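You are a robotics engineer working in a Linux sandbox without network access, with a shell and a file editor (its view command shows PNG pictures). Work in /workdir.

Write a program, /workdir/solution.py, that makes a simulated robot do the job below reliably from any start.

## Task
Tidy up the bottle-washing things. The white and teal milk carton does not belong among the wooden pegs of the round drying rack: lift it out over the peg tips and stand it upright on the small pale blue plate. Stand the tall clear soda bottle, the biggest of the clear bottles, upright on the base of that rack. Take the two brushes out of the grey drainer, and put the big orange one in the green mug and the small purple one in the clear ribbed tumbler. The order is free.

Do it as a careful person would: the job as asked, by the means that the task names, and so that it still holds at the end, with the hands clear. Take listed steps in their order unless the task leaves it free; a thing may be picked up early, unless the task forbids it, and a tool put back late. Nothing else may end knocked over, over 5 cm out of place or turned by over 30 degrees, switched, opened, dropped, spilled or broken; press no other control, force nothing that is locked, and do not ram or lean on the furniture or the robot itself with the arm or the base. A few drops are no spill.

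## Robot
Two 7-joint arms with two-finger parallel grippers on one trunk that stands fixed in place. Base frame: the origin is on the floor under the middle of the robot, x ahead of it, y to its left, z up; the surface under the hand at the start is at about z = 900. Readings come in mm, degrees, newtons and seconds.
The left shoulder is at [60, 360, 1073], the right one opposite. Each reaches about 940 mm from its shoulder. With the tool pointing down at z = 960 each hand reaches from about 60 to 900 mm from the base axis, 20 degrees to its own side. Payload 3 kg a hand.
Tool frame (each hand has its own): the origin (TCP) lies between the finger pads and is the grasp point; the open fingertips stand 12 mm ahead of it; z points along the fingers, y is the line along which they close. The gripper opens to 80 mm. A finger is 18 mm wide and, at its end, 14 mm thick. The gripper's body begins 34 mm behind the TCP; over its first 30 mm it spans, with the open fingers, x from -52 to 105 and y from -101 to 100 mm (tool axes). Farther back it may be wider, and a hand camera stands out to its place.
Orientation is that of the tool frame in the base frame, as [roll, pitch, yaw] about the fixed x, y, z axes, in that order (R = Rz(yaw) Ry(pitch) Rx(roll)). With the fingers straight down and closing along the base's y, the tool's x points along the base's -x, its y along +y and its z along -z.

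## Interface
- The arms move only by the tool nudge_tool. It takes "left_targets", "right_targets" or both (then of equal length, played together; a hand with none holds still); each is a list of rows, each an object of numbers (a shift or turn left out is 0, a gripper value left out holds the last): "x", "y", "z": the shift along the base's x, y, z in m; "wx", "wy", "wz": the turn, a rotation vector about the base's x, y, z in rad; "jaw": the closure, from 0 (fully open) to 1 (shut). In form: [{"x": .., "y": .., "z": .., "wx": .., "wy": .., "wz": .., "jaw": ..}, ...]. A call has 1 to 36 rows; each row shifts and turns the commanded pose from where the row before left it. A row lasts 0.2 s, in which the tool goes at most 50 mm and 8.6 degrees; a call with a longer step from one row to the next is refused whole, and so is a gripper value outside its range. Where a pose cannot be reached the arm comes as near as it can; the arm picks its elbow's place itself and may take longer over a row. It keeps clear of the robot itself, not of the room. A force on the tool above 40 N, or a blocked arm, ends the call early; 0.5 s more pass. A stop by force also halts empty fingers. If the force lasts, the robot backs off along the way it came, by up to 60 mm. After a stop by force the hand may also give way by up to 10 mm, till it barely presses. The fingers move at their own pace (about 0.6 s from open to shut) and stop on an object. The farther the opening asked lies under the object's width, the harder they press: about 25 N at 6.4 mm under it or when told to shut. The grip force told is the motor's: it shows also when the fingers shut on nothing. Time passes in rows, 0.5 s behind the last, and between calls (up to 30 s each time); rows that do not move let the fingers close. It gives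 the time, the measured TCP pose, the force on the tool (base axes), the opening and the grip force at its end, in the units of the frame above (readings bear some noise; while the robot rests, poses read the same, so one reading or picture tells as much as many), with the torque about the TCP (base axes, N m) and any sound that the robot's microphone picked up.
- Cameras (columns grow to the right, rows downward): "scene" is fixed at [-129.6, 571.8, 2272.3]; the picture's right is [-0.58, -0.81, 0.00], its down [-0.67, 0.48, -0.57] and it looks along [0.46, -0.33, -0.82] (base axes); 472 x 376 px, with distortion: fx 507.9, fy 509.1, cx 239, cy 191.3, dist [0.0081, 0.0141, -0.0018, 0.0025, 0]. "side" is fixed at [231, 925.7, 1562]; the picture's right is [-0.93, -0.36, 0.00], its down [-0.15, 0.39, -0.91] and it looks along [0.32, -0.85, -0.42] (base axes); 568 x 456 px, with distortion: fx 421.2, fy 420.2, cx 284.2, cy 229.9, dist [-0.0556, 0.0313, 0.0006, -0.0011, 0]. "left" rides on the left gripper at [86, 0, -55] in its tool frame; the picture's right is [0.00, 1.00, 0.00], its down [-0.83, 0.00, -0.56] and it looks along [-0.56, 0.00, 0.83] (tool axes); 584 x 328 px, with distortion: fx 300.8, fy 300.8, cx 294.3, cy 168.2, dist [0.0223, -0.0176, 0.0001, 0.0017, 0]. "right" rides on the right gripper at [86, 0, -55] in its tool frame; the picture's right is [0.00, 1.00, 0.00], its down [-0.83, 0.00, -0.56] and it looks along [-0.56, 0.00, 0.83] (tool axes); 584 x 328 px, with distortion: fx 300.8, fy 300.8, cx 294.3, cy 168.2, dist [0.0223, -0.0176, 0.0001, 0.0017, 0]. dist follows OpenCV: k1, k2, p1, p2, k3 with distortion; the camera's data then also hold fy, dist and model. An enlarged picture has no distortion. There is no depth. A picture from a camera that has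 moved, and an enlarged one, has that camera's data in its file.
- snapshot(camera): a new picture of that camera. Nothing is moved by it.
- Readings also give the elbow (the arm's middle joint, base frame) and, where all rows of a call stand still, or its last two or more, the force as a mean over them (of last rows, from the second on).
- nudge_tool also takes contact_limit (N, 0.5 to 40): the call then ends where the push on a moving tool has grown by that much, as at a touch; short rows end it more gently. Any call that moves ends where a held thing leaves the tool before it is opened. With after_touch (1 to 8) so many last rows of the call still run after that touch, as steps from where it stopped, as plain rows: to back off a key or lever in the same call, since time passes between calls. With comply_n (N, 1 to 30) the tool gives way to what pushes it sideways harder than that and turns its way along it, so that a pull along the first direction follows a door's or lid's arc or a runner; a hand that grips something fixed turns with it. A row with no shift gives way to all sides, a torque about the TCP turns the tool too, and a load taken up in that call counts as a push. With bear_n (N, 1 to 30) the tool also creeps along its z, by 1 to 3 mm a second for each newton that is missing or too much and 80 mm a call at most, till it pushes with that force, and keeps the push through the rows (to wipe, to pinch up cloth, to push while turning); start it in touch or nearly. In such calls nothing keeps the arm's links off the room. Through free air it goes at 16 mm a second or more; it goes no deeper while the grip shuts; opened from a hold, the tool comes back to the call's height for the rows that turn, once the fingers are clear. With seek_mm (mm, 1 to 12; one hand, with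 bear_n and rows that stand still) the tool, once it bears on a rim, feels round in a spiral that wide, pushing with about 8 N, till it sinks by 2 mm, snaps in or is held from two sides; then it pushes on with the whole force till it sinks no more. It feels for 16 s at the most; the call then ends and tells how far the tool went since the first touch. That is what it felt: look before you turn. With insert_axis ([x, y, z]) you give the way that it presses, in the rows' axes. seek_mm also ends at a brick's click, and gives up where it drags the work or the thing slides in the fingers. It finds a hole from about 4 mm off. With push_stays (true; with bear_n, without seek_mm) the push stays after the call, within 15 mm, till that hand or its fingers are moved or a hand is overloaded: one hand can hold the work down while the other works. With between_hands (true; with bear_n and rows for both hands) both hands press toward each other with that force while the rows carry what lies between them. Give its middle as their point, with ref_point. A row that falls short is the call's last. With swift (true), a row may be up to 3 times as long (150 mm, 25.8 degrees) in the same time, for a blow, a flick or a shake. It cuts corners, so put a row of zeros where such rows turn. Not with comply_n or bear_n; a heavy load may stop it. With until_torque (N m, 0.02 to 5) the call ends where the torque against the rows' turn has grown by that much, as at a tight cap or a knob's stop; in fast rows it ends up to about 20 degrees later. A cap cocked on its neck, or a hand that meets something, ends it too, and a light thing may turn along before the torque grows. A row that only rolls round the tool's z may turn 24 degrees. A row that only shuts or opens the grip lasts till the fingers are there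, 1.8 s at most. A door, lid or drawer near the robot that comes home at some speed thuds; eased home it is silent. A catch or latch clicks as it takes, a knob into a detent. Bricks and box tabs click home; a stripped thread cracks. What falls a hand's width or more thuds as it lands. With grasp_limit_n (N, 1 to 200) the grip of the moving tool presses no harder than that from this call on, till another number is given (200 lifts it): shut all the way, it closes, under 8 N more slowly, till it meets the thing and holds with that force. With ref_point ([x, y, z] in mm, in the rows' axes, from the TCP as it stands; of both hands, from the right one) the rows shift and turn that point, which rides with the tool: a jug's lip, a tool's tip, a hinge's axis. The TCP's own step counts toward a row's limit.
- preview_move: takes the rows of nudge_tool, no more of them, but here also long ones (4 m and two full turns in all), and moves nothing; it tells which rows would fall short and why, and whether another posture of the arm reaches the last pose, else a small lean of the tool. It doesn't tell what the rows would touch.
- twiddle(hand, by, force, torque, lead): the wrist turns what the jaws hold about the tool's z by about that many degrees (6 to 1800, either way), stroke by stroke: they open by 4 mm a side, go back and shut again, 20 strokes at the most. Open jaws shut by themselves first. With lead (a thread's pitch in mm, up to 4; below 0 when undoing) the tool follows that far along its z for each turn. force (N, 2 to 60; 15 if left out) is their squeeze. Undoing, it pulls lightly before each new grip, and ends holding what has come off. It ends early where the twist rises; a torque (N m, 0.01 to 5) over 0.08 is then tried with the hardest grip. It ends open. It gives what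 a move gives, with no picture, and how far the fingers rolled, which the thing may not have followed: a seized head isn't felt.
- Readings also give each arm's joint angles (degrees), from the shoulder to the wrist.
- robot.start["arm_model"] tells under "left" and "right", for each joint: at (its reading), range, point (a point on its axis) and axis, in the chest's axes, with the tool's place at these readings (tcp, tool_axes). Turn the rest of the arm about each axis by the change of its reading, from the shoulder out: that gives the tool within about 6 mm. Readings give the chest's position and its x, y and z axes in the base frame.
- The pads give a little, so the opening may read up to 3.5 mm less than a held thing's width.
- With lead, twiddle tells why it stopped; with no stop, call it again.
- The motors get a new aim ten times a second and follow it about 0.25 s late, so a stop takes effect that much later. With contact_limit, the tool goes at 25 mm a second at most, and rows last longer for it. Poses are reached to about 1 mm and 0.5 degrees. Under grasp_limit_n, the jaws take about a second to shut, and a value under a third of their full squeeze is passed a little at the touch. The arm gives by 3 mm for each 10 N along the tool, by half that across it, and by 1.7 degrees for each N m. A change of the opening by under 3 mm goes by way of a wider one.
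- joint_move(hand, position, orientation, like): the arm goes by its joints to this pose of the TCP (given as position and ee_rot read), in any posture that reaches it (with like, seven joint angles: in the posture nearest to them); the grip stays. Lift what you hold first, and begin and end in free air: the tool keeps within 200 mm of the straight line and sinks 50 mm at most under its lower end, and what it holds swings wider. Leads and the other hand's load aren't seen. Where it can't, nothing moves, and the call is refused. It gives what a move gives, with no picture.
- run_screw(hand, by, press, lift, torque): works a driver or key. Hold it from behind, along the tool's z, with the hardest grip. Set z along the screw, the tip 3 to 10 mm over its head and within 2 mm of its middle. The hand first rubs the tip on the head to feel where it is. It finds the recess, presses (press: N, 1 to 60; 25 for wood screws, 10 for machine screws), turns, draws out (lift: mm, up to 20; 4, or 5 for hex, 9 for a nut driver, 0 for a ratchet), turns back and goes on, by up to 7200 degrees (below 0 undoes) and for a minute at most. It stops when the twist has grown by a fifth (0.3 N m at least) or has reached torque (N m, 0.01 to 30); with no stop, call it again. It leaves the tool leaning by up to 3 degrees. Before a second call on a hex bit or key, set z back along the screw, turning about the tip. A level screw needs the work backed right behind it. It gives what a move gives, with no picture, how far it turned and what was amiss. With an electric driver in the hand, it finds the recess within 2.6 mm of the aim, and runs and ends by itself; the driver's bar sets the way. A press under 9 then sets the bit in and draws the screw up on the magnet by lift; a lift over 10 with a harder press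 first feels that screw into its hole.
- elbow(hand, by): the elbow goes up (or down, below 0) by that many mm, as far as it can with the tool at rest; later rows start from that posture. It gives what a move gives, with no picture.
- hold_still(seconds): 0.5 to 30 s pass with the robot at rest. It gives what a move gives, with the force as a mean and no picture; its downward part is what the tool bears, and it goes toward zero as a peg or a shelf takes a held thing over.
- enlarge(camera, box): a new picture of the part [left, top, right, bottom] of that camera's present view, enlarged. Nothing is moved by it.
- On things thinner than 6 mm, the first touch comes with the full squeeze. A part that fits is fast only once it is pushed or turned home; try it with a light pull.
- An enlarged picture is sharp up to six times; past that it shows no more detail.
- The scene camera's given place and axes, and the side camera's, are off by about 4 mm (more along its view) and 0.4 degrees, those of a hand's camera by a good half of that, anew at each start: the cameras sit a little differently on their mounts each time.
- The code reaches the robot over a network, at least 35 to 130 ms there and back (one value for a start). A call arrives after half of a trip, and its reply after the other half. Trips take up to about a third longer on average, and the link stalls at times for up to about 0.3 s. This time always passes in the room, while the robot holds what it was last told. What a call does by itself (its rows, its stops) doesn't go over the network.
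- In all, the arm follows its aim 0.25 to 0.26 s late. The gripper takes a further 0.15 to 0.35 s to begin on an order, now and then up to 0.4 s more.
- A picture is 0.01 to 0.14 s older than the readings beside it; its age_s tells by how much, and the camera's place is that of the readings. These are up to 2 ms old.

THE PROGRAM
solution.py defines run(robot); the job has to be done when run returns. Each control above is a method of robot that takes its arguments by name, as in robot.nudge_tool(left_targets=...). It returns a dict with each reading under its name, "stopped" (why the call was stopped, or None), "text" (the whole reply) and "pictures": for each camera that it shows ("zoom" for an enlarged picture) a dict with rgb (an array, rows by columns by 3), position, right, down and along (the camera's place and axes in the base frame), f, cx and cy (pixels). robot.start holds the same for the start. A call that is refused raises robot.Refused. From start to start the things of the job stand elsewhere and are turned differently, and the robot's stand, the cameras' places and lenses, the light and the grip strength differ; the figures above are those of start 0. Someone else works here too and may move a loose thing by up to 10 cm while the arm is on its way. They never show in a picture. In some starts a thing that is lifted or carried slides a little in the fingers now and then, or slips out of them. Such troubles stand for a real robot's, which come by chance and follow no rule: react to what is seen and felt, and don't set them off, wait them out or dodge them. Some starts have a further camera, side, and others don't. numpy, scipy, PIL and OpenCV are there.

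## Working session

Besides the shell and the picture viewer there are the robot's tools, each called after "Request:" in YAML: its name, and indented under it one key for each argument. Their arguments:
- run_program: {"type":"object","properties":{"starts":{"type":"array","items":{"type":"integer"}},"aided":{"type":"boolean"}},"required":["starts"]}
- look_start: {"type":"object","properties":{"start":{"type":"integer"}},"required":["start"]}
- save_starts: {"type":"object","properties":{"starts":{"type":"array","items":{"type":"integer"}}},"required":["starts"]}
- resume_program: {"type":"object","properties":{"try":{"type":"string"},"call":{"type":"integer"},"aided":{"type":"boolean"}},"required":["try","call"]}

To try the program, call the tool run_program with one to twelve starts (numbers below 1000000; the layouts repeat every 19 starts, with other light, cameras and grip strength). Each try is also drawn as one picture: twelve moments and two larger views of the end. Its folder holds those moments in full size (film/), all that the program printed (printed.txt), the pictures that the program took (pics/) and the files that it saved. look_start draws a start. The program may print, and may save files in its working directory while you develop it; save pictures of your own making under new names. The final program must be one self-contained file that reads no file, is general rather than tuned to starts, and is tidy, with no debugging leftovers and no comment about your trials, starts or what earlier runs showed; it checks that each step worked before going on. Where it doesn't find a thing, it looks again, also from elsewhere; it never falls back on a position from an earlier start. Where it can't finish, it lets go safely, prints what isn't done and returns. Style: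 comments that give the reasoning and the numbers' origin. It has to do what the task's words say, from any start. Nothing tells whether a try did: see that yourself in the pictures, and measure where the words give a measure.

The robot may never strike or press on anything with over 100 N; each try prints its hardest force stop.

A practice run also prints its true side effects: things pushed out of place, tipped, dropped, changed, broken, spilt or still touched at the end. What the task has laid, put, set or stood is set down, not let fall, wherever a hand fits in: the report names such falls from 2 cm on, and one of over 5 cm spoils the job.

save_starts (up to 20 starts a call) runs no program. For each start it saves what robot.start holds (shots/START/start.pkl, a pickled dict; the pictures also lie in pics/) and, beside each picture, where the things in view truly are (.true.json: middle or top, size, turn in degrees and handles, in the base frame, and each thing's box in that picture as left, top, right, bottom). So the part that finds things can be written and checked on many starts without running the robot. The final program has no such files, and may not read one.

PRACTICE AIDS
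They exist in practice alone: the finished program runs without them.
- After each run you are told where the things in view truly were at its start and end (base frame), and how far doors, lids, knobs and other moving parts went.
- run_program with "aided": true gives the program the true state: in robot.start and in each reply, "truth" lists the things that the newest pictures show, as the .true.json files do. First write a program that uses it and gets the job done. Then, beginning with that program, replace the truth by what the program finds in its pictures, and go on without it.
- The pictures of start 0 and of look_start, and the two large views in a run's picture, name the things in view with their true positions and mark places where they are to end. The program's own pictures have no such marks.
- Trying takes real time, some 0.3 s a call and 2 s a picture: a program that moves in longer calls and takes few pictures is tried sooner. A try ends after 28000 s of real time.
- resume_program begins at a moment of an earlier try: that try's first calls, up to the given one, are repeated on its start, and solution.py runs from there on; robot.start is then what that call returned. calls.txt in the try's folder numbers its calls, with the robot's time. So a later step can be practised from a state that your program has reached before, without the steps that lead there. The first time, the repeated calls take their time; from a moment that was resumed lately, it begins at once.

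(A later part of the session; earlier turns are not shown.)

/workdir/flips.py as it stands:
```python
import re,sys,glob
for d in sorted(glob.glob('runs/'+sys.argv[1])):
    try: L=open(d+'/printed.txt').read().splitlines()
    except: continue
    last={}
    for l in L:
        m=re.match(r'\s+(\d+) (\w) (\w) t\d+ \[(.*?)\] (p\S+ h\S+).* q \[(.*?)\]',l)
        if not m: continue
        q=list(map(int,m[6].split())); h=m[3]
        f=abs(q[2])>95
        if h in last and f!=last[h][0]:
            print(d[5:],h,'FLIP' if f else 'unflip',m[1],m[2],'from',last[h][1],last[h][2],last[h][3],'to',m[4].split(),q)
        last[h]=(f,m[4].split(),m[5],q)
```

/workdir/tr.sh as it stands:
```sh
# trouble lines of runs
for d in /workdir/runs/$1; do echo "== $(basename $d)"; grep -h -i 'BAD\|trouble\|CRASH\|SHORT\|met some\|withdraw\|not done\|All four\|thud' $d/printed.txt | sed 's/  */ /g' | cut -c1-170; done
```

```bash
cd /workdir && python flips.py '031*' | tr -d "',"; sh tr.sh '031*' | cut -c1-200; cut -c1-200 runs/031_start310/printed.txt | awk '/confirm milk/{f=1} f' | head -150
```

```text
== 031_start310
Trouble with the soda bottle: the right arm was stopped: stopped in row 9 (right hand): the force on the tool passed its limit at 40 N (the readings are from after the st
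 look 30 soda bottle 0.23 err [-216 72 2] tilt 90/90 0.7s BAD
All four things are in their places.
== 031_start403
 look 10 orange brush 0.61 err [14 -1 -1] tilt 37/38 2.2s BAD
All four things are in their places.
== 031_start405
All four things are in their places.
== 031_start410
 look 10 orange brush 0.62 err [12 0 0] tilt 38/38 2.2s BAD
All four things are in their places.
  confirm milk carton 0.76 err [-1 -2  0] tilt 0/0 -> err [-2 -2  0] tilt 0/0
    184 n r t287 [ 527 -140 1163] p74 h-37 F [0 0 0] w 73.8 q [  0 -13  27 120  -7  64  67]  
    185 n r t288 [ 531 -137 1148] p75 h-37 F [0 0 0] w 73.8 q [  0 -11  27 120  -9  63  68]  
    186 n r t291 [ 543 -147 1091] p74 h-37 F [0 0 0] w 73.8 q [  0  -8  27 126 -12  55  70]  
    187 n r t293 [ 543 -146 1091] p74 h-37 F [1 1 3] w 60.0 q [  0  -8  27 126 -12  55  70]  
      true milk carton [ 549 -150 1216] -37 0
    188 n r t296 [ 543 -145 1291] p75 h-37 F [  0   0 -10] w 60.0 q [ 0 -9 26 98 -9 83 63]  
      true milk carton [ 465   -1 1216] -37 0
    190 n r t303 [ 459    3 1290] p74 h-37 F [  0   1 -11] w 60.0 q [  7  -4  38  91 -12  89  83]  
      true milk carton [ 464   -3 1036] -37 1
    192 n r t309 [ 459    1 1110] p75 h-37 F [  0   0 -10] w 60.0 q [  8  -5  37 118 -13  64  88]  
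      true milk carton [ 419  155 1035] 60 1
    194 n r t316 [ 415  150 1110] p75 h59 F [  0  -1 -11] w 60.0 q [ 18   4  37 112  -2  49  -3]  
    196 n l t320 [ 400  362 1242] p79 h-83 F [0 0 0] w 79.9 q [ 26 -43 -22 130  -4  88 -74]  
    200 n l t324 [ 126  153 1327] p79 h0 F [0 1 0] w 79.9 q [  0 -74  23 123  22 115  21]  
    203 e l t327 [ 127  153 1327] p79 h0 F [0 0 1] w 79.9 q [ 67 -56   6 125  -5 106  69]  
    205 n l t330 [ 349  431 1371] p89 h0 F [-1  0 -1] w 79.9 q [ 70 -58 -30 104 -32 125  33]  
    206 e l t332 [ 349  430 1372] p89 h0 F [ 1 -1 -1] w 79.9 q [ -5 -37  -4 107  -2 109  -9]  
  hold 23 milk carton 0.62 before err [1 0 1] tilt 0/1 after err [-1  0  0] tilt 1/1 foot shift [2 1 0]
  look 24 plate 0.63 err [-1  0  0] tilt 0/0 0.3s 
    208 n r t335 [ 417  149 1111] p74 h59 F [  0   1 -10] w 60.0 q [ 18   4  37 112  -2  48  -3]  
      true milk carton [ 419  157 1000] 59 0
    209 n r t338 [ 415  150 1075] p74 h59 F [  0   0 -10] w 60.0 q [ 18   6  37 115  -4  43  -1] ght hand): the force on the tool changed by as muc 
    210 n r t342 [ 416  150 1075] p74 h59 F [ 0 -1 -8] w 60.0 q [ 18   6  36 116  -4  43  -1]  
    211 n r t344 [ 415  150 1075] p74 h59 F [ 1  0 -8] w 60.0 q [ 19   6  36 116  -4  43  -1] ght hand): the force on the tool changed by as muc 
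    212 n r t347 [ 416  150 1075] p74 h59 F [  0   0 -11] w 60.0 q [ 18   6  36 115  -4  43  -1]  
    213 n r t348 [ 416  149 1074] p74 h59 F [ 0  0 -9] w 60.0 q [ 18   6  36 116  -3  43  -1] ght hand): the force on the tool changed by as muc 
    214 n r t349 [ 415  151 1075] p74 h59 F [0 0 0] w 74.0 q [ 19   6  36 116  -4  43  -1]  
    215 n r t351 [ 404  132 1152] p74 h59 F [-1  0  0] w 74.0 q [ 17  -2  36 113   2  53  -6]  
    217 n r t355 [ 346 -432 1372] p89 h0 F [0 1 0] w 74.0 q [ -4 -37  -5 107  -3 109  -9]  
    218 n r t356 [ 346 -432 1372] p89 h0 F [ 0 -1  0] w 80.0 q [ -4 -37  -5 107  -3 109  -9]  
    220 n l t359 [ 234  292 1309] p89 h-36 F [0 0 1] w 79.9 q [  9 -60   4 129   4 110 -23]  
    223 n r t362 [ 330 -123 1261] p79 h71 F [0 0 0] w 80.0 q [ 24 -41   8 130  12  82 -41]  
  look 25 plate 0.63 err [ 0 -1  0] tilt 0/0 0.4s 
    226 n l t365 [ 249  276 1275] p79 h-36 F [0 0 0] w 79.9 q [  9 -67   4 139   8  97 -22]  
    229 n r t367 [ 315  -24 1274] p79 h59 F [ 0  0 -1] w 80.0 q [ 22 -33  20 121  14  80 -19]  
  look 26 milk carton 0.83 err [ 0 -3  0] tilt 0/0 0.9s 
    232 n l t371 [ 470   86 1233] p68 h-71 F [ 0  1 -1] w 79.9 q [ 22 -22   5 122  17  64 -49]  
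    235 n r t374 [ 357 -239 1277] p79 h24 F [0 0 0] w 80.0 q [  8 -48   7 132   7  85 -10]  
  look 27 drying rack 0.71 err [-1 -2  0] tilt 0/0 1.2s 
    238 n l t378 [ 235  -30 1403] p69 h-72 F [0 1 0] w 79.9 q [ 27 -32  22 103  19  86 -20]  
    241 n r t381 [ 283 -498 1239] p88 h12 F [0 0 0] w 80.0 q [ -3 -56 -15 137 -12  96 -26]  
  look 28 soda bottle 0.58 err [-1 -2  0] tilt 0/0 0.3s 
    243 e l t383 [ 236  -30 1403] p69 h-72 F [0 0 0] w 79.9 q [ 39 -30  15 103  14  85 -16]  
    245 n l t386 [ 353  431 1375] p89 h0 F [ 0  0 -1] w 79.9 q [ 12 -38 -13 106  -8 110  -1]  
    246 e l t388 [ 353  430 1375] p89 h0 F [0 0 0] w 79.9 q [ -7 -36  -3 106  -1 109 -10]  
    247 e r t389 [ 282 -499 1239] p89 h11 F [0 0 0] w 80.0 q [-10 -54 -12 137  -9  95 -30]  
    249 n r t391 [ 348 -426 1373] p89 h0 F [0 0 0] w 80.0 q [-11 -37   0 107   0 109 -12]  
    251 n r t394 [ 369 -476 1179] p74 h-15 F [0 0 0] w 80.0 q [-17 -52  -2 150  -1  66  -4]  
  confirm soda bottle 0.68 err [-1 -2  0] tilt 0/0 -> err [-2 -2  0] tilt 0/0
    253 n r t395 [ 369 -476 1179] p74 h-15 F [1 2 0] w 80.0 q [-17 -52  -2 150  -1  66  -4]  
    254 n r t396 [ 367 -474 1168] p74 h-14 F [0 0 0] w 80.0 q [-17 -52  -2 152  -1  65  -4]  
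    255 n r t399 [ 383 -480 1111] p74 h-14 F [ 0 -1  0] w 80.0 q [-17 -48  -3 158  -1  55  -4]  
      true soda bottle [ 384 -481 1013] -127 0
    256 n r t400 [ 383 -480 1112] p74 h-15 F [ 1 -1  1] w 38.7 q [-17 -48  -3 158  -1  54  -4]  
      true soda bottle [ 384 -481 1027] -126 1
    257 n r t401 [ 383 -480 1126] p74 h-15 F [ 0  1 -1] w 38.7 q [-17 -49  -3 156  -1  57  -4]  
      true soda bottle [ 451 -321 1012] -120 0
    259 n r t406 [ 462 -310 1139] p74 h-15 F [ 0  0 -1] w 38.7 q [ -9 -37  16 146   5  55  17] ght hand): the force on the tool passed its limit  
Trouble with the soda bottle: the right arm was stopped: stopped in row 9 (right hand): the force on the tool passed its limit at 40 N (the readings are from after the stop); the commanded pose is now
      true soda bottle [ 558 -491  936] -3 90
    261 n r t410 [ 383 -479 1128] p74 h-15 F [ 0 -1 -1] w 38.6 q [-17 -49  -3 156  -1  57  -3]  
    262 n r t412 [ 384 -481 1098] p75 h-14 F [0 0 0] w 38.6 q [-17 -47  -4 160  -1  52  -4]  
    263 n r t413 [ 383 -481 1098] p75 h-14 F [0 0 0] w 80.1 q [-17 -47  -4 160  -1  52  -4]  
    264 n r t415 [ 363 -476 1178] p75 h-14 F [0 0 1] w 80.1 q [-17 -53  -3 151  -1  67  -4]  
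    266 n r t418 [ 350 -430 1371] p89 h0 F [-1  1  0] w 80.1 q [-10 -37  -1 108  -1 108 -12]  
    268 n l t421 [ 408    0 1275] p79 h-47 F [1 0 0] w 79.9 q [ 12 -19  27 109  10  77 -10]  
    271 n r t424 [ 410 -309 1276] p79 h48 F [0 0 1] w 80.1 q [  5 -40  -1 127   6  84 -43]  
  look 29 drying rack 0.72 err [-1 -2  0] tilt 0/0 1.0s 
    274 n l t428 [ 261 -101 1239] p59 h-71 F [0 1 0] w 79.9 q [ 27 -32  31 130  29  50 -26]  
    277 n r t431 [ 172 -478 1275] p79 h0 F [0 1 0] w 80.1 q [-18 -75 -11 139  -7 105 -25]  
  look 30 soda bottle 0.23 err [-216   72    2] tilt 90/90 0.7s BAD
    280 n l t434 [ 306 -240 1235] p68 h-72 F [ 0  0 -1] w 79.9 q [20  4 48 97 -2 58 -2]  
    283 n r t436 [ 327 -506 1241] p80 h23 F [0 1 0] w 80.1 q [ -5 -41 -11 129 -13  99 -39]  
  look 31 soda bottle 0.43 err [-2 -1  2] tilt 90/90 2.0s 
    286 n l t443 [ 348  431 1375] p89 h0 F [-1  0  0] w 79.9 q [ -3 -37  -5 107  -3 109  -9]  
    287 e r t444 [ 327 -506 1241] p80 h23 F [0 0 0] w 80.1 q [ -5 -42 -11 129 -13  99 -39]  
    289 n r t446 [ 347 -429 1373] p89 h0 F [ 1 -1  0] w 80.1 q [-10 -37  -1 107  -1 109 -11]  
      true clear feeding bottle [ 568 -780  929] -175 90
    291 n r t450 [ 523 -639  980] p38 h-2 F [1 0 0] w 80.1 q [-22  16 -24 117  56  80   4]  
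  confirm soda bottle 0.46 err [-2 -1  2] tilt 90/90 -> err [-3  0  2] tilt 90/90
    293 n r t451 [ 523 -638  980] p38 h-2 F [0 0 1] w 80.1 q [-22  16 -24 117  56  79   4]  
    294 n r t452 [ 526 -632  974] p37 h-2 F [0 0 0] w 80.1 q [-22  16 -24 118  57  78   3]  
    295 n r t455 [ 549 -591  940] p37 h-2 F [0 0 1] w 80.0 q [-19  18 -21 121  62  73   2] ight hand): the force on the tool changed by as mu 
    296 n r t457 [ 549 -591  940] p37 h-2 F [0 0 0] w 39.4 q [-19  18 -21 121  62  73   2]  
      true soda bottle [ 564 -492  961] -6 76
      true pink baby bottle [ 630 -485  975] -89 0
      true pink baby bottle teat [ 630 -485 1061] -89 0
    297 n r t460 [ 548 -591 1000] p37 h-2 F [ 0  0 -2] w 36.7 q [-19  11 -22 120  58  76   8]  
      true soda bottle [ 576 -146 1231] 75 2
    299 n r t470 [ 548 -154 1334] p45 h20 F [0 0 0] w 32.2 q [ -5 -29  23 124  19  38 -11]  
    301 n l t473 [ 425   66 1353] p69 h-59 F [ 0 -1  0] w 79.9 q [ 19 -24  11 107  14  78 -29]  
    305 n l t476 [ 231  -12 1422] p68 h-24 F [0 0 0] w 79.9 q [ 13 -36  33  98  12  93  23]  
    308 e l t478 [ 231  -11 1422] p68 h-24 F [0 0 0] w 79.9 q [ 62 -26   6  98 -11  93  42]  
    310 n l t482 [ 349  425 1375] p89 h0 F [0 0 0] w 79.9 q [ 52 -49 -28 105 -23 118  21]  
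    311 e l t483 [ 349  425 1375] p89 h0 F [0 0 0] w 79.9 q [  9 -38 -11 107  -7 110  -2]  
  hold 32 soda bottle 0.41 before err [-22  -7   4] tilt 0/1 after err [2 0 1] tilt 0/1 foot shift [-15  -2  19]
  look 33 drying rack 0.75 err [-2  0  0] tilt 0/0 0.4s 
      true soda bottle [ 545 -152 1234] 74 1
    313 n r t486 [ 520 -159 1337] p45 h19 F [ 0  0 -1] w 32.2 q [ -4 -34  21 127  20  40 -10]  
      true soda bottle [ 544 -152 1057] 74 1
    314 n r t494 [ 519 -159 1160] p45 h19 F [-1  0  0] w 32.2 q [  2 -29  23 150  26  13 -15]  
      true soda bottle [ 543 -153 1035] 74 1
    315 n r t495 [ 519 -159 1138] p45 h19 F [0 0 0] w 32.2 q [  3 -26  23 152  27   9 -15] ght hand): the force on the tool changed by as muc 
    316 n r t497 [ 519 -159 1138] p45 h19 F [-1  0  0] w 80.0 q [  3 -27  23 152  27   9 -15]  
    317 n r t499 [ 467 -179 1195] p45 h19 F [ 0 -1  0] w 80.0 q [  4 -43  20 154  26  23 -14]  
    318 e r t500 [ 466 -179 1195] p45 h19 F [0 0 0] w 80.0 q [ 10 -42  15 155  18  21  -8]  
    320 n r t503 [ 348 -431 1372] p89 h0 F [0 0 0] w 80.0 q [ -5 -37  -4 108  -2 109 -10]  
    322 n l t506 [ 311  256 1391] p69 h-60 F [ 0 -1  0] w 79.9 q [ 30 -51  -8 117   5  96 -33]  
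    325 n r t509 [ 357 -235 1274] p79 h23 F [0 1 1] w 80.0 q [  6 -48   9 132   9  85 -10]  
  look 34 drying rack 0.67 err [ 0 -1  0] tilt 0/0 0.7s 
    328 n l t513 [ 504  -20 1243] p79 h-71 F [ 0 -1  1] w 79.9 q [ 36  -1   1  97   5  74 -34]  
    331 n r t516 [ 454 -256 1244] p79 h47 F [1 0 1] w 80.0 q [ 11 -32   0 127   6  76 -37]  
  look 35 soda bottle 0.51 err [ 0 -3  0] tilt 0/0 0.3s 
    334 n l t519 [ 519   84 1258] p69 h-24 F [1 0 0] w 79.9 q [ 28 -16   2 115  -2  60   8]  
    337 n r t522 [ 392 -554 1321] p58 h48 F [-1 -1  0] w 80.0 q [  7 -40 -34 117   7  86 -69]  
  look 36 mug 0.70 err [-1 -1  0] tilt 0/0 0.5s 
    340 n l t525 [ 542    7 1317] p69 h-24 F [0 1 1] w 79.9 q [30 -4  6 93 -4 70 14]  
    343 n r t528 [ 543 -265 1266] p59 h35 F [0 0 0] w 80.0 q [ 11 -27  -3 127  15  53 -34]  
  look 37 orange brush 0.62 err [-1 -2  1] tilt 32/32 1.8s 
    346 n l t533 [ 506  207 1325] p79 h-24 F [-1  0  0] w 79.9 q [ 26 -20  -6 105  -1  83  -3]  
    349 n r t535 [ 539 -168 1270] p69 h47 F [-1 -1  1] w 80.0 q [ 16 -18   2 115  11  65 -33]  
  look 38 tumbler 0.62 err [ 0 -1  0] tilt 0/0 0.5s 
    352 n l t538 [ 547  223 1279] p69 h-24 F [0 0 0] w 79.9 q [ 25 -21  -9 117   0  63  -7]  
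    355 n r t540 [ 513 -175 1282] p59 h47 F [ 0  0 -1] w 80.0 q [ 17 -27   0 125  18  56 -36]  
  look 39 purple brush 0.72 err [ 2 -1  1] tilt 16/17 1.2s 
    358 n l t544 [ 235  290 1307] p89 h-36 F [0 0 0] w 79.9 q [ 29 -60  -2 129  -2 109  -9]  
    361 n r t547 [ 328 -124 1261] p79 h72 F [ 0  0 -1] w 80.0 q [ 25 -41   8 130  12  82 -40]  
  look 40 plate 0.63 err [ 0 -1  0] tilt 0/0 0.3s 
    364 n l t549 [ 250  277 1275] p79 h-35 F [0 0 0] w 79.9 q [ 28 -67  -3 140  -1  96  -8]  
    367 n r t552 [ 316  -26 1276] p78 h59 F [0 0 0] w 80.0 q [ 23 -33  19 121  14  80 -19]  
  look 41 milk carton 0.83 err [ 0 -2  0] tilt 0/0 1.4s 
    370 n l t556 [ 229  202 1391] p69 h-47 F [0 0 1] w 79.9 q [ 34 -59   1 122   5  96 -10]  
    373 n r t558 [ 375 -274 1277] p79 h36 F [0 0 0] w 80.0 q [ 10 -46   1 131   4  85 -24]  
  look 42 drying rack 0.65 err [ 0 -1  0] tilt 0/0 0.8s 
    376 n l t563 [ 473  -39 1240] p79 h-60 F [ 1  0 -1] w 79.9 q [ 36  -4   6 101   4  72 -18]  
    379 n r t565 [ 375 -279 1312] p79 h35 F [0 0 0] w 80.0 q [ 10 -44   0 125   4  89 -24]  
  look 43 soda bottle 0.52 err [-1 -2  0] tilt 0/0 0.3s 
    382 n l t569 [ 349  432 1371] p89 h0 F [0 0 0] w 79.9 q [ 14 -39 -14 107  -9 110   0]  
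    383 e l t570 [ 349  431 1370] p89 h0 F [0 1 0] w 79.9 q [ -2 -37  -6 108  -4 109  -8]  
    385 n r t573 [ 349 -430 1371] p89 h0 F [0 0 0] w 80.0 q [ -3 -37  -5 108  -3 109  -8]  
All four things are in their places.
                                                                                                                                                                                                        
```

View /workdir/runs/031_start310/film.png

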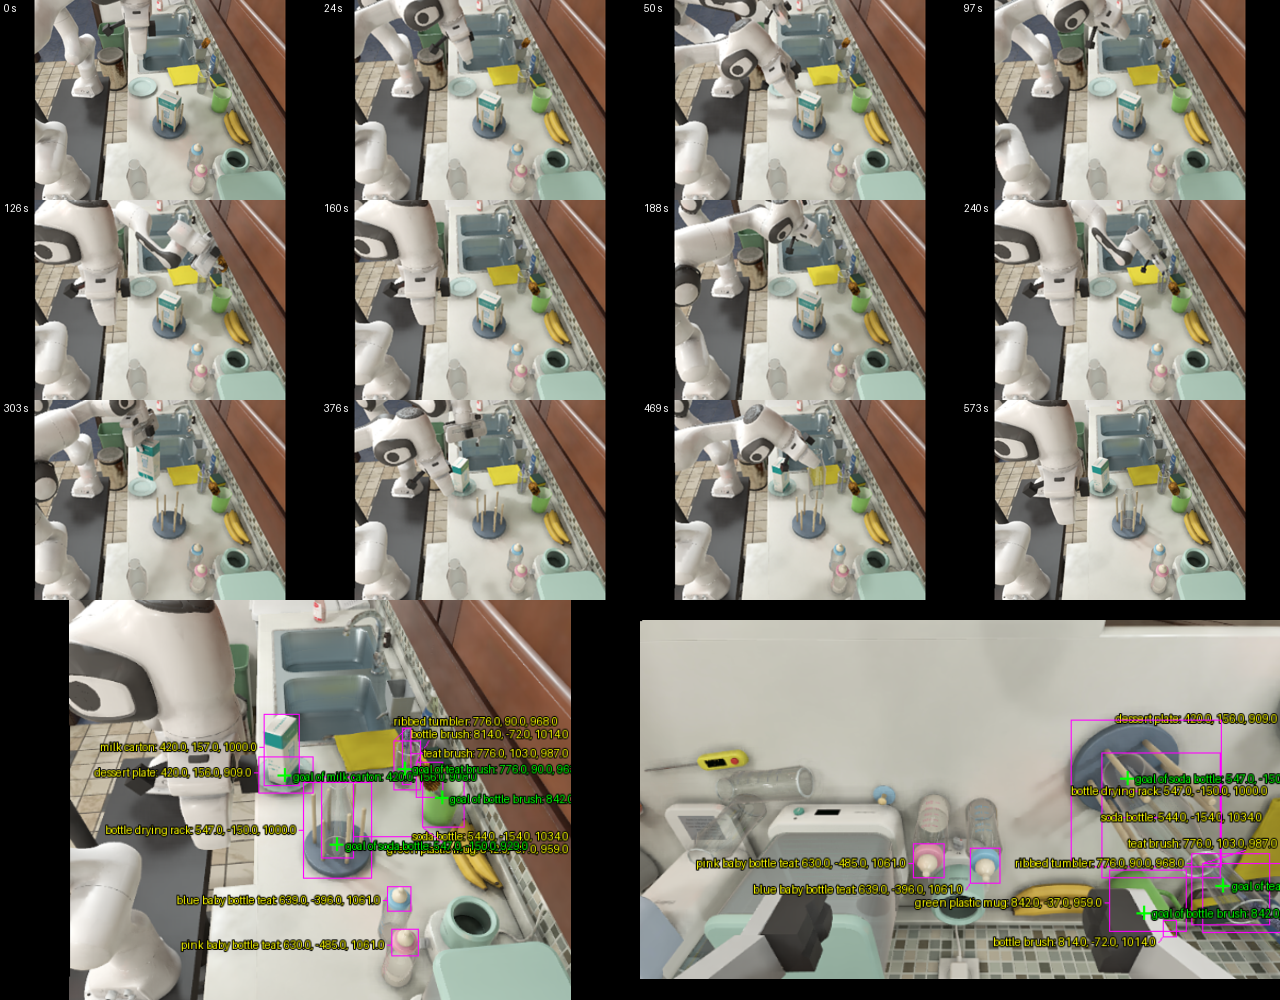

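```bash
cd /workdir && ls runs/031_start310 | head; grep -nE '^ *(25[6-9]|26[0-3])[ :.]' runs/031_start310/calls.txt | cut -c1-1500; grep -h "Trouble with the soda" runs/031_start310/printed.txt; grep -l -E "not between the fingers|left the tool" runs/*/printed.txt
```

```text
calls.txt
film
film.png
pics
printed.txt
s06.pkl
s09.pkl
s10.pkl
s11.pkl
s12.pkl
256:256 400.3 s nudge_tool
257:257 401.4 s nudge_tool
258:258 403.3 s preview_move
259:259 405.5 s nudge_tool
260:260 407.4 s preview_move
261:261 410.0 s nudge_tool
262:262 411.9 s nudge_tool
263:263 413.1 s nudge_tool
Trouble with the soda bottle: the right arm was stopped: stopped in row 9 (right hand): the force on the tool passed its limit at 40 N (the readings are from after the stop); the commanded pose is now the measured one.
runs/005_start3/printed.txt
runs/006_start3/printed.txt
runs/007_start3/printed.txt
runs/013_start16/printed.txt
runs/013_start2/printed.txt
runs/013_start9/printed.txt
runs/014_start26/printed.txt
runs/014_start37/printed.txt
runs/015_start106/printed.txt
runs/015_start108/printed.txt
runs/016_start0/printed.txt
runs/016_start1/printed.txt
runs/016_start10/printed.txt
runs/016_start2/printed.txt
runs/016_start4/printed.txt
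runs/016_start7/printed.txt
runs/017_start0/printed.txt
runs/017_start1/printed.txt
runs/017_start10/printed.txt
runs/017_start2/printed.txt
runs/017_start4/printed.txt
runs/017_start7/printed.txt
runs/018_start1/printed.txt
runs/018_start10/printed.txt
runs/018_start13/printed.txt
runs/018_start2/printed.txt
runs/018_start4/printed.txt
runs/018_start7/printed.txt
runs/019_start3/printed.txt
runs/019_start5/printed.txt
runs/019_start6/printed.txt
runs/019_start8/printed.txt
runs/019_start9/printed.txt
runs/020_start0/printed.txt
runs/020_start11/printed.txt
runs/020_start12/printed.txt
runs/020_start14/printed.txt
runs/020_start15/printed.txt
runs/020_start16/printed.txt
runs/023_start304/printed.txt
runs/023_start310/printed.txt
runs/024_start310/printed.txt
```

```bash
cd /workdir && cat src/p2_things.py
```

```text
# ------------------------------------------------------------------------------------ things

HIT = 5.0  # the cost of touching an obstacle; mere preferences cost up to about 1


class Solid:
    """A cylinder or box that rises from a pose along its z axis. Weight 1 marks a sure obstacle."""

    def __init__(self, pose, height, radius=0.0, half=(0.0, 0.0), weight=1.0):
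        self.pose, self.height, self.radius, self.half = pose, height, radius, half
        self.weight = weight

    @classmethod
    def block(cls, low, high, weight=1.0):
        size = np.subtract(high, low)
        return cls(pose_of(low + size * FLAT / 2), size[2], half=size[:2] / 2, weight=weight)

    def distance(self, points):
        def outside(a, b):
            return np.hypot(np.maximum(a, 0), np.maximum(b, 0)) + np.minimum(np.maximum(a, b), 0)

        local = (points - place(self.pose)) @ self.pose[:3, :3]
        x, y, z = np.moveaxis(np.abs(local - UP * self.height / 2), -1, 0)
        return outside(outside(x - self.half[0], y - self.half[1]) - self.radius,
                       z - self.height / 2)


def crowding(centres, radii, margins, solids):
    """The cost of balls that come nearer to the solids than their margins, or into them."""
    cost = 0
    for solid in solids:
        lack = np.clip(1 - (solid.distance(centres) - radii) / margins, 0, 3)
        cost = cost + solid.weight * (lack.max(-1) ** 2 + (lack > 1).sum(-1) ** 0.5 * HIT)
    return cost


def spins(step, end=360):
    return pose_of(np.zeros(3), turn(UP, np.arange(0, end, step)))


def tool_poses(height, slant, aside=0.0):
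    """Tool poses in a thing's frame. At slant 0 the tool points at the foot; with more, it comes
    more from the side, with its camera on the side of the foot."""
    return pose_of(vectors(aside, 0, height), turn([0, 1, 0], 180 - np.asarray(slant, float)))


def freedoms(x=0, y=0, z=0, about_x=0, about_y=0, about_z=0):
    rows = np.diag([x, y, z, about_x, about_y, about_z])
    return rows[rows.any(1)]


def grid(low, high, step):
    x, y = np.meshgrid(np.arange(low[0], high[0], step), np.arange(low[1], high[1], step))
    return vectors(x.ravel(), y.ravel(), COUNTER)


class Thing:
    """A round thing that stands on the counter. Its pose is None until it has been seen."""

    def __init__(self, room, name, marks, height, radius, least_score, floor=0.0):
        self.room, self.name, self.marks = room, name, marks
        self.height, self.radius, self.floor = height, radius, floor
        self.least_score = least_score
        self.pose = None
        self.not_at = []  # places where it seemed to be from afar, but was not
        self.sighting = np.zeros(3), 0.0  # the place and score of the last look's best match

    def middle(self):
        return place(self.pose) + axis(self.pose) * self.height / 2

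    def landmarks(self):
        """The points that a picture of the thing should show."""
        return transform(self.pose, np.outer([0.15, 0.5, 1], UP * self.height))

    def solids(self):
        return [Solid(self.pose, self.height, self.radius)]

    def not_tried(self, spots):
        for spot in self.not_at:
            spots = spots[flat_distance(spots, spot) > 50]
        return spots

    def search(self, views, low, high):
        """The best match to the views within a box of the room: its pose and score."""
        spots = self.room.vacant(grid(low, high, 6), self)
        return best_match(self.marks, views, pose_of(spots), freedoms(4, 4), doubt=self.doubt)

    def doubt(self, poses):
        """A match where the kitchen's other things stand is likelier to be one of them."""
        return 0.07 * np.any([solid.distance(place(poses) + 10 * UP) < 0
                              for solid in self.room.fixtures() if solid.weight >= 0.1], 0)

    def convinces(self, pose, quality):
        """Whether a look has shown it. A half hidden thing scores low, but then a match in the
        same place as the look before had is no chance one, and takes over part of its score."""
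        if flat_distance(place(pose), self.sighting[0]) < 12:
            quality += 0.3 * self.sighting[1]
        self.sighting = place(pose), quality
        return quality >= self.least_score


class Rack(Thing):
    def solids(self):
        feet = transform(self.pose, PEGS * FLAT)
        return ([Solid(self.pose, RACK_BASE, self.radius)]
                + [Solid(pose_of(foot), peg[2], 6) for foot, peg in zip(feet, PEGS)])

    def search(self, views, low, high):
        base, _ = best_match(rack_base_marks, views, pose_of(grid(low, high, 8)), freedoms(5, 5))
        return best_match(self.marks, views, base @ spins(4, 120), freedoms(3, 3, about_z=3))


class Load(Thing):
    """A thing to be moved onto or into its goal."""

    symmetry = 15  # the thing is the same to the fingers after a turn by this about its axis
    opening = 80.0  # of the fingers on their way to it and from it

    def __init__(self, goal, *arguments):
        super().__init__(goal.room, *arguments)
        self.goal = goal
        self.missed_at = None  # where a hand last failed to see it from close by

    def top_marks(self, eye):
        """The marks of the part that is sure to show."""
        return self.marks(eye)

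    def end_poses(self):
        """The poses in which it may be let go, and the cost of each."""
        return shifted(spins(10), place(self.goal.pose) + UP * self.goal.floor), np.zeros(36)

    def is_done(self):
        # Neither the plate's well nor the ring of pegs leaves more play than 22 mm.
        return tilt(self.pose) < 10 and flat_distance(place(self.pose), place(self.goal.pose)) < 22

    def lies(self):
        return tilt(self.pose) > 55

    def grips(self):
        """The tool poses, in its own frame, in which it may be held, and the cost of each."""
        raise NotImplementedError

    def grasps(self, grips):
        """The tool poses in the room that give the grips (ways by grips), and their costs."""
        return self.pose @ spins(self.symmetry)[:, None] @ grips, 0

    def in_rack(self):
        rack = self.room.rack
        return (self.pose is not None and rack.pose is not None
                and flat_distance(place(self.pose), place(rack.pose)) < rack.radius)

    def lift(self):
        """How far it must go straight up to be free."""
        if self.in_rack():
            return COUNTER + self.room.rack.height + OVER_RIM - place(self.pose)[2]
        return 60.0 if self.lies() else 15.0

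    def refuges(self):
        """Where to leave it if the step is given up: poses, costs, and the height to come from."""
        return self.pose[None], np.zeros(1), self.lift()

    def hull(self):
        """Points all round it, in its own frame; 25 mm is how far a held thing's foot may be off."""
        heading, height = combinations(ALL_ROUND, [0, self.height / 3, self.height * 2 / 3])
        return direction(heading) * max(self.radius, 25) + np.outer(height, UP)


class Carton(Load):
    symmetry = 180
    width, opening = 60.0, 74.0  # opened wider, a finger would meet the peg beside the carton

    def grips(self):
        """It weighs 1 kg and swings in a grip that is off its middle. The more the hand slants,
        the higher and the nearer to the edge it must grip for its palm to clear the top."""
        height, slant, aside, cost = np.array([
            (164, 0, 0, 0), (164, 0, -7, 0.15), (164, 0, 7, 0.15),
            (172, 15, 0, 0.4), (172, -15, 0, 0.4), (170, 15, -7, 0.5), (170, -15, 7, 0.5),
            (176, 30, -10, 1), (176, -30, 10, 1)]).T
        return tool_poses(height, slant, aside), cost

    def refuges(self):
        """It fits too closely between the pegs to be put back unseen."""
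        return *self.end_poses(), self.goal.height + OVER_RIM

    def solids(self):
        return [Solid(self.pose, self.height, half=CARTON_HALF[:2])]

    def search(self, views, low, high):
        spots = grid(low, high, 9)
        teal, share = colour_spots("teal", views, [*low[:2], COUNTER], [*high[:2], COUNTER + 220], 12)
        # Only places that have the band's colour above them are worth trying in every turn.
        spots = spots[np.argsort(-KDTree(teal[share >= 0.6] * FLAT).query_ball_point(
            spots * FLAT, 55, return_length=True), kind="stable")[:600]]
        poses = shifted(spins(10), self.room.supported(spots)[:, None]).reshape(-1, 4, 4)
        return best_match(self.marks, views, poses, freedoms(5, 5, about_z=5))


class Bottle(Load):
    width = 39.0

    def grips(self):
        """In the rack, only the neck (from 203 mm up) stands above the pegs."""
        slants = np.arange(-90, 61, 15)  # beyond 60, the camera would meet the bottle
        return tool_poses(211, slants), (slants / 60) ** 2

    def solids(self):
        return [Solid(self.pose, 180, self.radius), Solid(self.pose, self.height, 20)]

    def search(self, views, low, high):
        spots = self.room.supported(self.room.vacant(grid(low, high, 6), self))
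        standing = best_match(self.marks, views, pose_of(spots), freedoms(4, 4))
        if standing[1] > 1.3 * self.least_score:
            return standing
        ways = frame(direction(np.arange(0, 360, 8)), UP)
        feet = grid(low, high, 9)[:, None] + UP * self.radius - ways[..., 2] * self.height / 2
        lying = best_match(self.marks, views, pose_of(feet, ways).reshape(-1, 4, 4),
                           freedoms(5, 5, about_z=4), self.height / 2, peaks=8)
        return max(standing, lying, key=lambda match: match[1])


class Brush(Load):
    """It stands head up, with its handle down in the drainer, so it is taken by the head."""

    @property
    def opening(self):
        return self.width + 45

    def landmarks(self):
        lowest = self.height / 2 if self.lies() else self.head - 20
        return transform(self.pose, np.outer([lowest, self.head, self.height], UP))

    def solids(self):
        head = shifted(self.pose, axis(self.pose) * self.height * 2 / 3)
        return [Solid(self.pose, self.height, 5), Solid(head, self.height / 3, self.radius)]

    def grips(self):
        """One that lies may also be taken by the handle or from its far end, to fetch it out."""
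        heights, most_slant = (self.grip_heights, 135) if self.lies() else (self.grip_heights[:1], 90)
        height, slant, sign = combinations(heights, range(self.least_slant, most_slant, 15), [1, -1])
        return tool_poses(height, slant * sign), (heights[0] - height) / 100

    def grasps(self, grips):
        """One that lies is reached only by fingers that close level with the ground. They may
        stand askew, to keep the wide palm off the things beside it, and swing it round as they shut."""
        if not self.lies():
            return super().grasps(grips)
        spin, skew = combinations([0, 180], [0, 22, -22, 45, -45])
        holds = np.linalg.inv(pose_of(np.zeros(3), turn(UP, spin))[:, None] @ grips)
        square = self.pose @ np.linalg.inv(holds)
        grasps = pose_of(place(square), turn(UP, skew)[:, None] @ square[..., :3, :3])
        swung = transform(grasps @ holds, np.outer(np.linspace(0, self.height, 7), UP))
        blocked = crowding(swung, 0, 20.0, self.room.solids(without=[self]))
        return grasps, np.abs(skew[:, None]) / 22 * (0.5 + blocked)

    def search(self, views, low, high):
        spots, share = colour_spots(self.colour, views, [*low[:2], SINK], [*high[:2], COUNTER + 260], 7)
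        order = np.argsort(np.random.default_rng(0).uniform(0, 0.4, len(share)) - share)
        spots = self.not_tried(spots[order])[:200]
        matches = []
        for marks, rises, doubt in ((self.top_marks, [45, 55, 65, 80], self.doubt_standing),
                                    (self.marks, [0, 20], self.doubt_lying)):
            ways = frame(direction(*combinations(np.arange(0, 360, 10), -np.array(rises))), UP)
            poses = pose_of(spots[:, None] - ways[..., 2] * self.head, ways).reshape(-1, 4, 4)
            poses = poses[doubt(poses) < 0.25]
            if len(poses):
                matches.append(best_match(marks, views, poses, freedoms(5, 5, 5, 6, 6, 6), self.head,
                                          doubt=doubt))
        if not matches:
            return None, 0.0
        pose, quality = max(matches, key=lambda match: match[1])
        return pose_of(place(pose), frame(axis(pose), UP)), quality

    def doubt_standing(self, poses):
        """The floors of the drainer and the cups are 5 to 25 mm above the counter."""
        off_floor = np.abs(place(poses)[:, 2] - COUNTER - 15) - 10
        return np.maximum(off_floor, 0) / 100 + np.maximum(tilt(poses) - 50, 0) / 30

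    def doubt_lying(self, poses):
        """No end can be under the ground, and mostly both are on it or on a cloth."""
        ends = transform(poses, np.outer([0, self.height], UP))
        above = ends[..., 2] - self.room.ground_level(ends) - self.width / 2
        return (np.maximum(-above, 0) / 60 + np.clip(above - 10, 0, 30) / 400).sum(1)

    def refuges(self):
        """One that lies is laid where there is room for a hand over its head, or else put back."""
        if not self.lies():
            return super().refuges()
        wall, sink = self.room.wall, self.room.sink
        heads = grid([wall - 500, sink - 600], [wall - 200, sink - 200], 25) + UP * self.width / 2
        ways = frame(direction(np.arange(90, 271, 30)), UP)
        poses = pose_of(heads[:, None] - ways[..., 2] * self.head, ways).reshape(-1, 4, 4)
        poses = poses[self.room.ground_level(place(poses)) == COUNTER]
        balls = np.array([(0, 0, 0, 15), (0, 0, self.head / 2, 15), (0, 0, self.head, 30),
                          (120, 0, self.head, 90)])
        costs = crowding(transform(poses, balls[:, :3]), balls[:, 3], 60.0,
                         self.room.solids(without=[self]))
        return np.concatenate([poses, self.pose[None]]), np.r_[costs, HIT], 40.0

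    def end_poses(self):
        """It is set down leaning nearly as it will rest, so that it only sinks against the rim."""
        toward = direction(ALL_ROUND)
        feet = place(self.goal.pose) + UP * (self.goal.floor + 2) - toward * self.foot_aside
        leaning = pose_of(feet, frame(direction(ALL_ROUND, self.lean - 90), UP))
        poses = (leaning[:, None] @ spins(15)).reshape(-1, 4, 4)
        # The head should not hang in the way to the other cup.
        heads, costs = place(poses) + axis(poses) * self.height, np.zeros(len(poses))
        for cup in (self.room.mug, self.room.tumbler):
            if cup is not self.goal and cup.pose is not None:
                costs += 3 * np.exp(-flat_distance(heads, place(cup.pose)) / 60)
        return poses, costs

    def is_done(self):
        """It is in the cup if its handle points down through the cup's mouth. The head alone
        gives that line to about 10 mm."""
        if self.lies():
            return False
        foot, along = place(self.pose), axis(self.pose)
        at_rim = foot + along * (COUNTER + self.goal.height - foot[2]) / along[2]
        return flat_distance(at_rim, place(self.goal.pose)) < self.goal.radius + 10

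    def lift(self):
        """Over the drainer's rim, or, where it has fallen, over the tray and the cloth."""
        return max(COUNTER + (25 if self.lies() else DRAINER_RIM) + OVER_RIM - place(self.pose)[2], 20)


class BigBrush(Brush):
    colour, head, top_marks = "orange", 205.0, staticmethod(big_head_marks)
    width = 19.0  # the bristles give way down to their core
    lean, foot_aside = 24.0, 22.0  # leaves 9 mm to the mug's wall below and 15 mm to its rim
    grip_heights = 202, 152, 90, 30
    least_slant = 55  # with less, the end of the head would meet the palm


class SmallBrush(Brush):
    colour, head, top_marks = "purple", 153.0, staticmethod(small_head_marks)
    width = 8.0
    lean, foot_aside = 12.0, 12.0  # leaves 9 mm to the tumbler's wall, below and at the rim
    grip_heights, least_slant = (157, 143, 80, 25), 25


class Room:
    """What is known of the counter and the things on it."""

    def __init__(self):
        self.wall, self.sink = None, None  # the x of the one, and the y where the other begins
        # Height, radius, the least score that counts as seen, and the height of the inner floor.
        self.rack = Rack(self, "drying rack", rack_marks, 200, 88, 0.25, RACK_BASE)
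        self.plate = Thing(self, "plate", plate_marks, 19, 88, 0.3, 5)
        self.mug = Thing(self, "mug", mug_marks, 118, 46, 0.3, 9)
        self.tumbler = Thing(self, "tumbler", tumbler_marks, 135, 34, 0.3, 7)
        self.carton = Carton(self.plate, "milk carton", carton_marks, 190, 55, 0.3)
        self.bottle = Bottle(self.rack, "soda bottle", bottle_marks, 225, 37.5, 0.3)
        self.big_brush = BigBrush(self.mug, "orange brush", big_brush_marks, 245, 20, 0.35)
        self.small_brush = SmallBrush(self.tumbler, "purple brush", small_brush_marks, 170, 6.5, 0.35)
        # The orange brush leans over the purple one, and the carton takes the bottle's place.
        self.loads = [self.big_brush, self.small_brush, self.carton, self.bottle]
        self.things = [self.rack, self.plate, self.mug, self.carton, self.bottle, self.tumbler,
                       self.big_brush, self.small_brush]

    def vacant(self, spots, thing):
        """The spots that are not inside one of the things that are surer to be found than this."""
        for other in self.things[:self.things.index(thing)]:
            for solid in other.solids() if other.pose is not None else []:
                spots = spots[solid.distance(spots + 60 * UP) > thing.radius / 2]
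        return thing.not_tried(spots)

    def supported(self, spots):
        """The spots of the counter, raised where they lie on the rack's base or on the plate."""
        for support in (self.rack, self.plate):
            if support.pose is not None:
                on_it = flat_distance(spots, place(support.pose)) < 60
                spots = spots + np.outer(on_it * support.floor, UP)
        return spots

    def basin(self):
        """The corners of the sink's basin, as measured from the wall and the sink's edge."""
        return np.array([self.wall - 510, self.sink + 42]), np.array([self.wall - 185, self.sink + 430])

    def ground_level(self, points):
        low, high = self.basin()
        return np.where(((points[..., :2] > low) & (points[..., :2] < high)).all(-1), SINK, COUNTER)

    def ground(self):
        if self.wall is None:
            return [Solid.block([-FAR, -FAR, 0], [FAR, FAR, COUNTER])]
        (front, right), (back, left) = self.basin()
        return [Solid.block([-FAR, -FAR, 0], [FAR, FAR, SINK]),
                Solid.block([-FAR, -FAR, 0], [FAR, right, COUNTER]),
                Solid.block([-FAR, left, 0], [FAR, FAR, COUNTER]),
                Solid.block([-FAR, right, 0], [front, left, COUNTER]),
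                Solid.block([back, right, 0], [FAR, left, COUNTER])]

    def pitfalls(self):
        """A load is better not carried where it would be hard to get back: over the basin, and
        within a palm's half width of the things along the wall."""
        low, high = self.basin()
        return [Solid.block([*low - 30, 0], [*high, FAR], 0.08),
                Solid.block([self.wall - 210, -FAR, 0], [FAR, FAR, FAR], 0.03)]

    def fixtures(self):
        """Blocks to keep out of, each given by how far it stands out from the wall."""
        if self.wall is None:
            return []
        blocks = [  # depth, right and left end (from the sink's edge), bottom, top, weight
            (0, -FAR, FAR, 0, FAR, 1),  # the wall
            (CABINET_DEPTH + 15, -FAR, FAR, CABINET - 15, FAR, 1),  # 15 mm for the wall's error
            (110, -590, -380, 0, COUNTER + 55, 1),  # the bananas
            (115, -225, -25, 0, COUNTER + 22, 1),  # the soap tray
            (100, -220, -115, 0, COUNTER + 68, 1),  # the sponge
            (100, -115, -30, 0, COUNTER + 280, 1),  # the soap
            (165, 55, 175, 0, COUNTER + 105, 1),  # the drainer, below where fingers must go
            (330, 400, FAR, 0, COUNTER + 280, 1),  # the tap
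            # Whatever else stands along the wall is kept away from where there is a choice.
            (170, -FAR, FAR, 0, COUNTER + DRAINER_RIM, 0.05), (110, -FAR, FAR, 0, COUNTER + 280, 0.03)]
        solids = [Solid.block([self.wall - depth, self.sink + right, bottom],
                              [FAR, self.sink + left, top], weight)
                  for depth, right, left, bottom, top, weight in blocks]
        if self.rack.pose is not None:
            # Right of the rack, the baby bottles and the steriliser reach farther out.
            solids.append(Solid.block([self.wall - 355, -FAR, 0],
                                      [FAR, place(self.rack.pose)[1] - 210, COUNTER + 270], 0.1))
        return solids

    def solids(self, without=()):
        """All that is known to stand on the ground or above it."""
        known = [thing for thing in self.things if thing.pose is not None and thing not in without]
        return self.fixtures() + [solid for thing in known for solid in thing.solids()]
```

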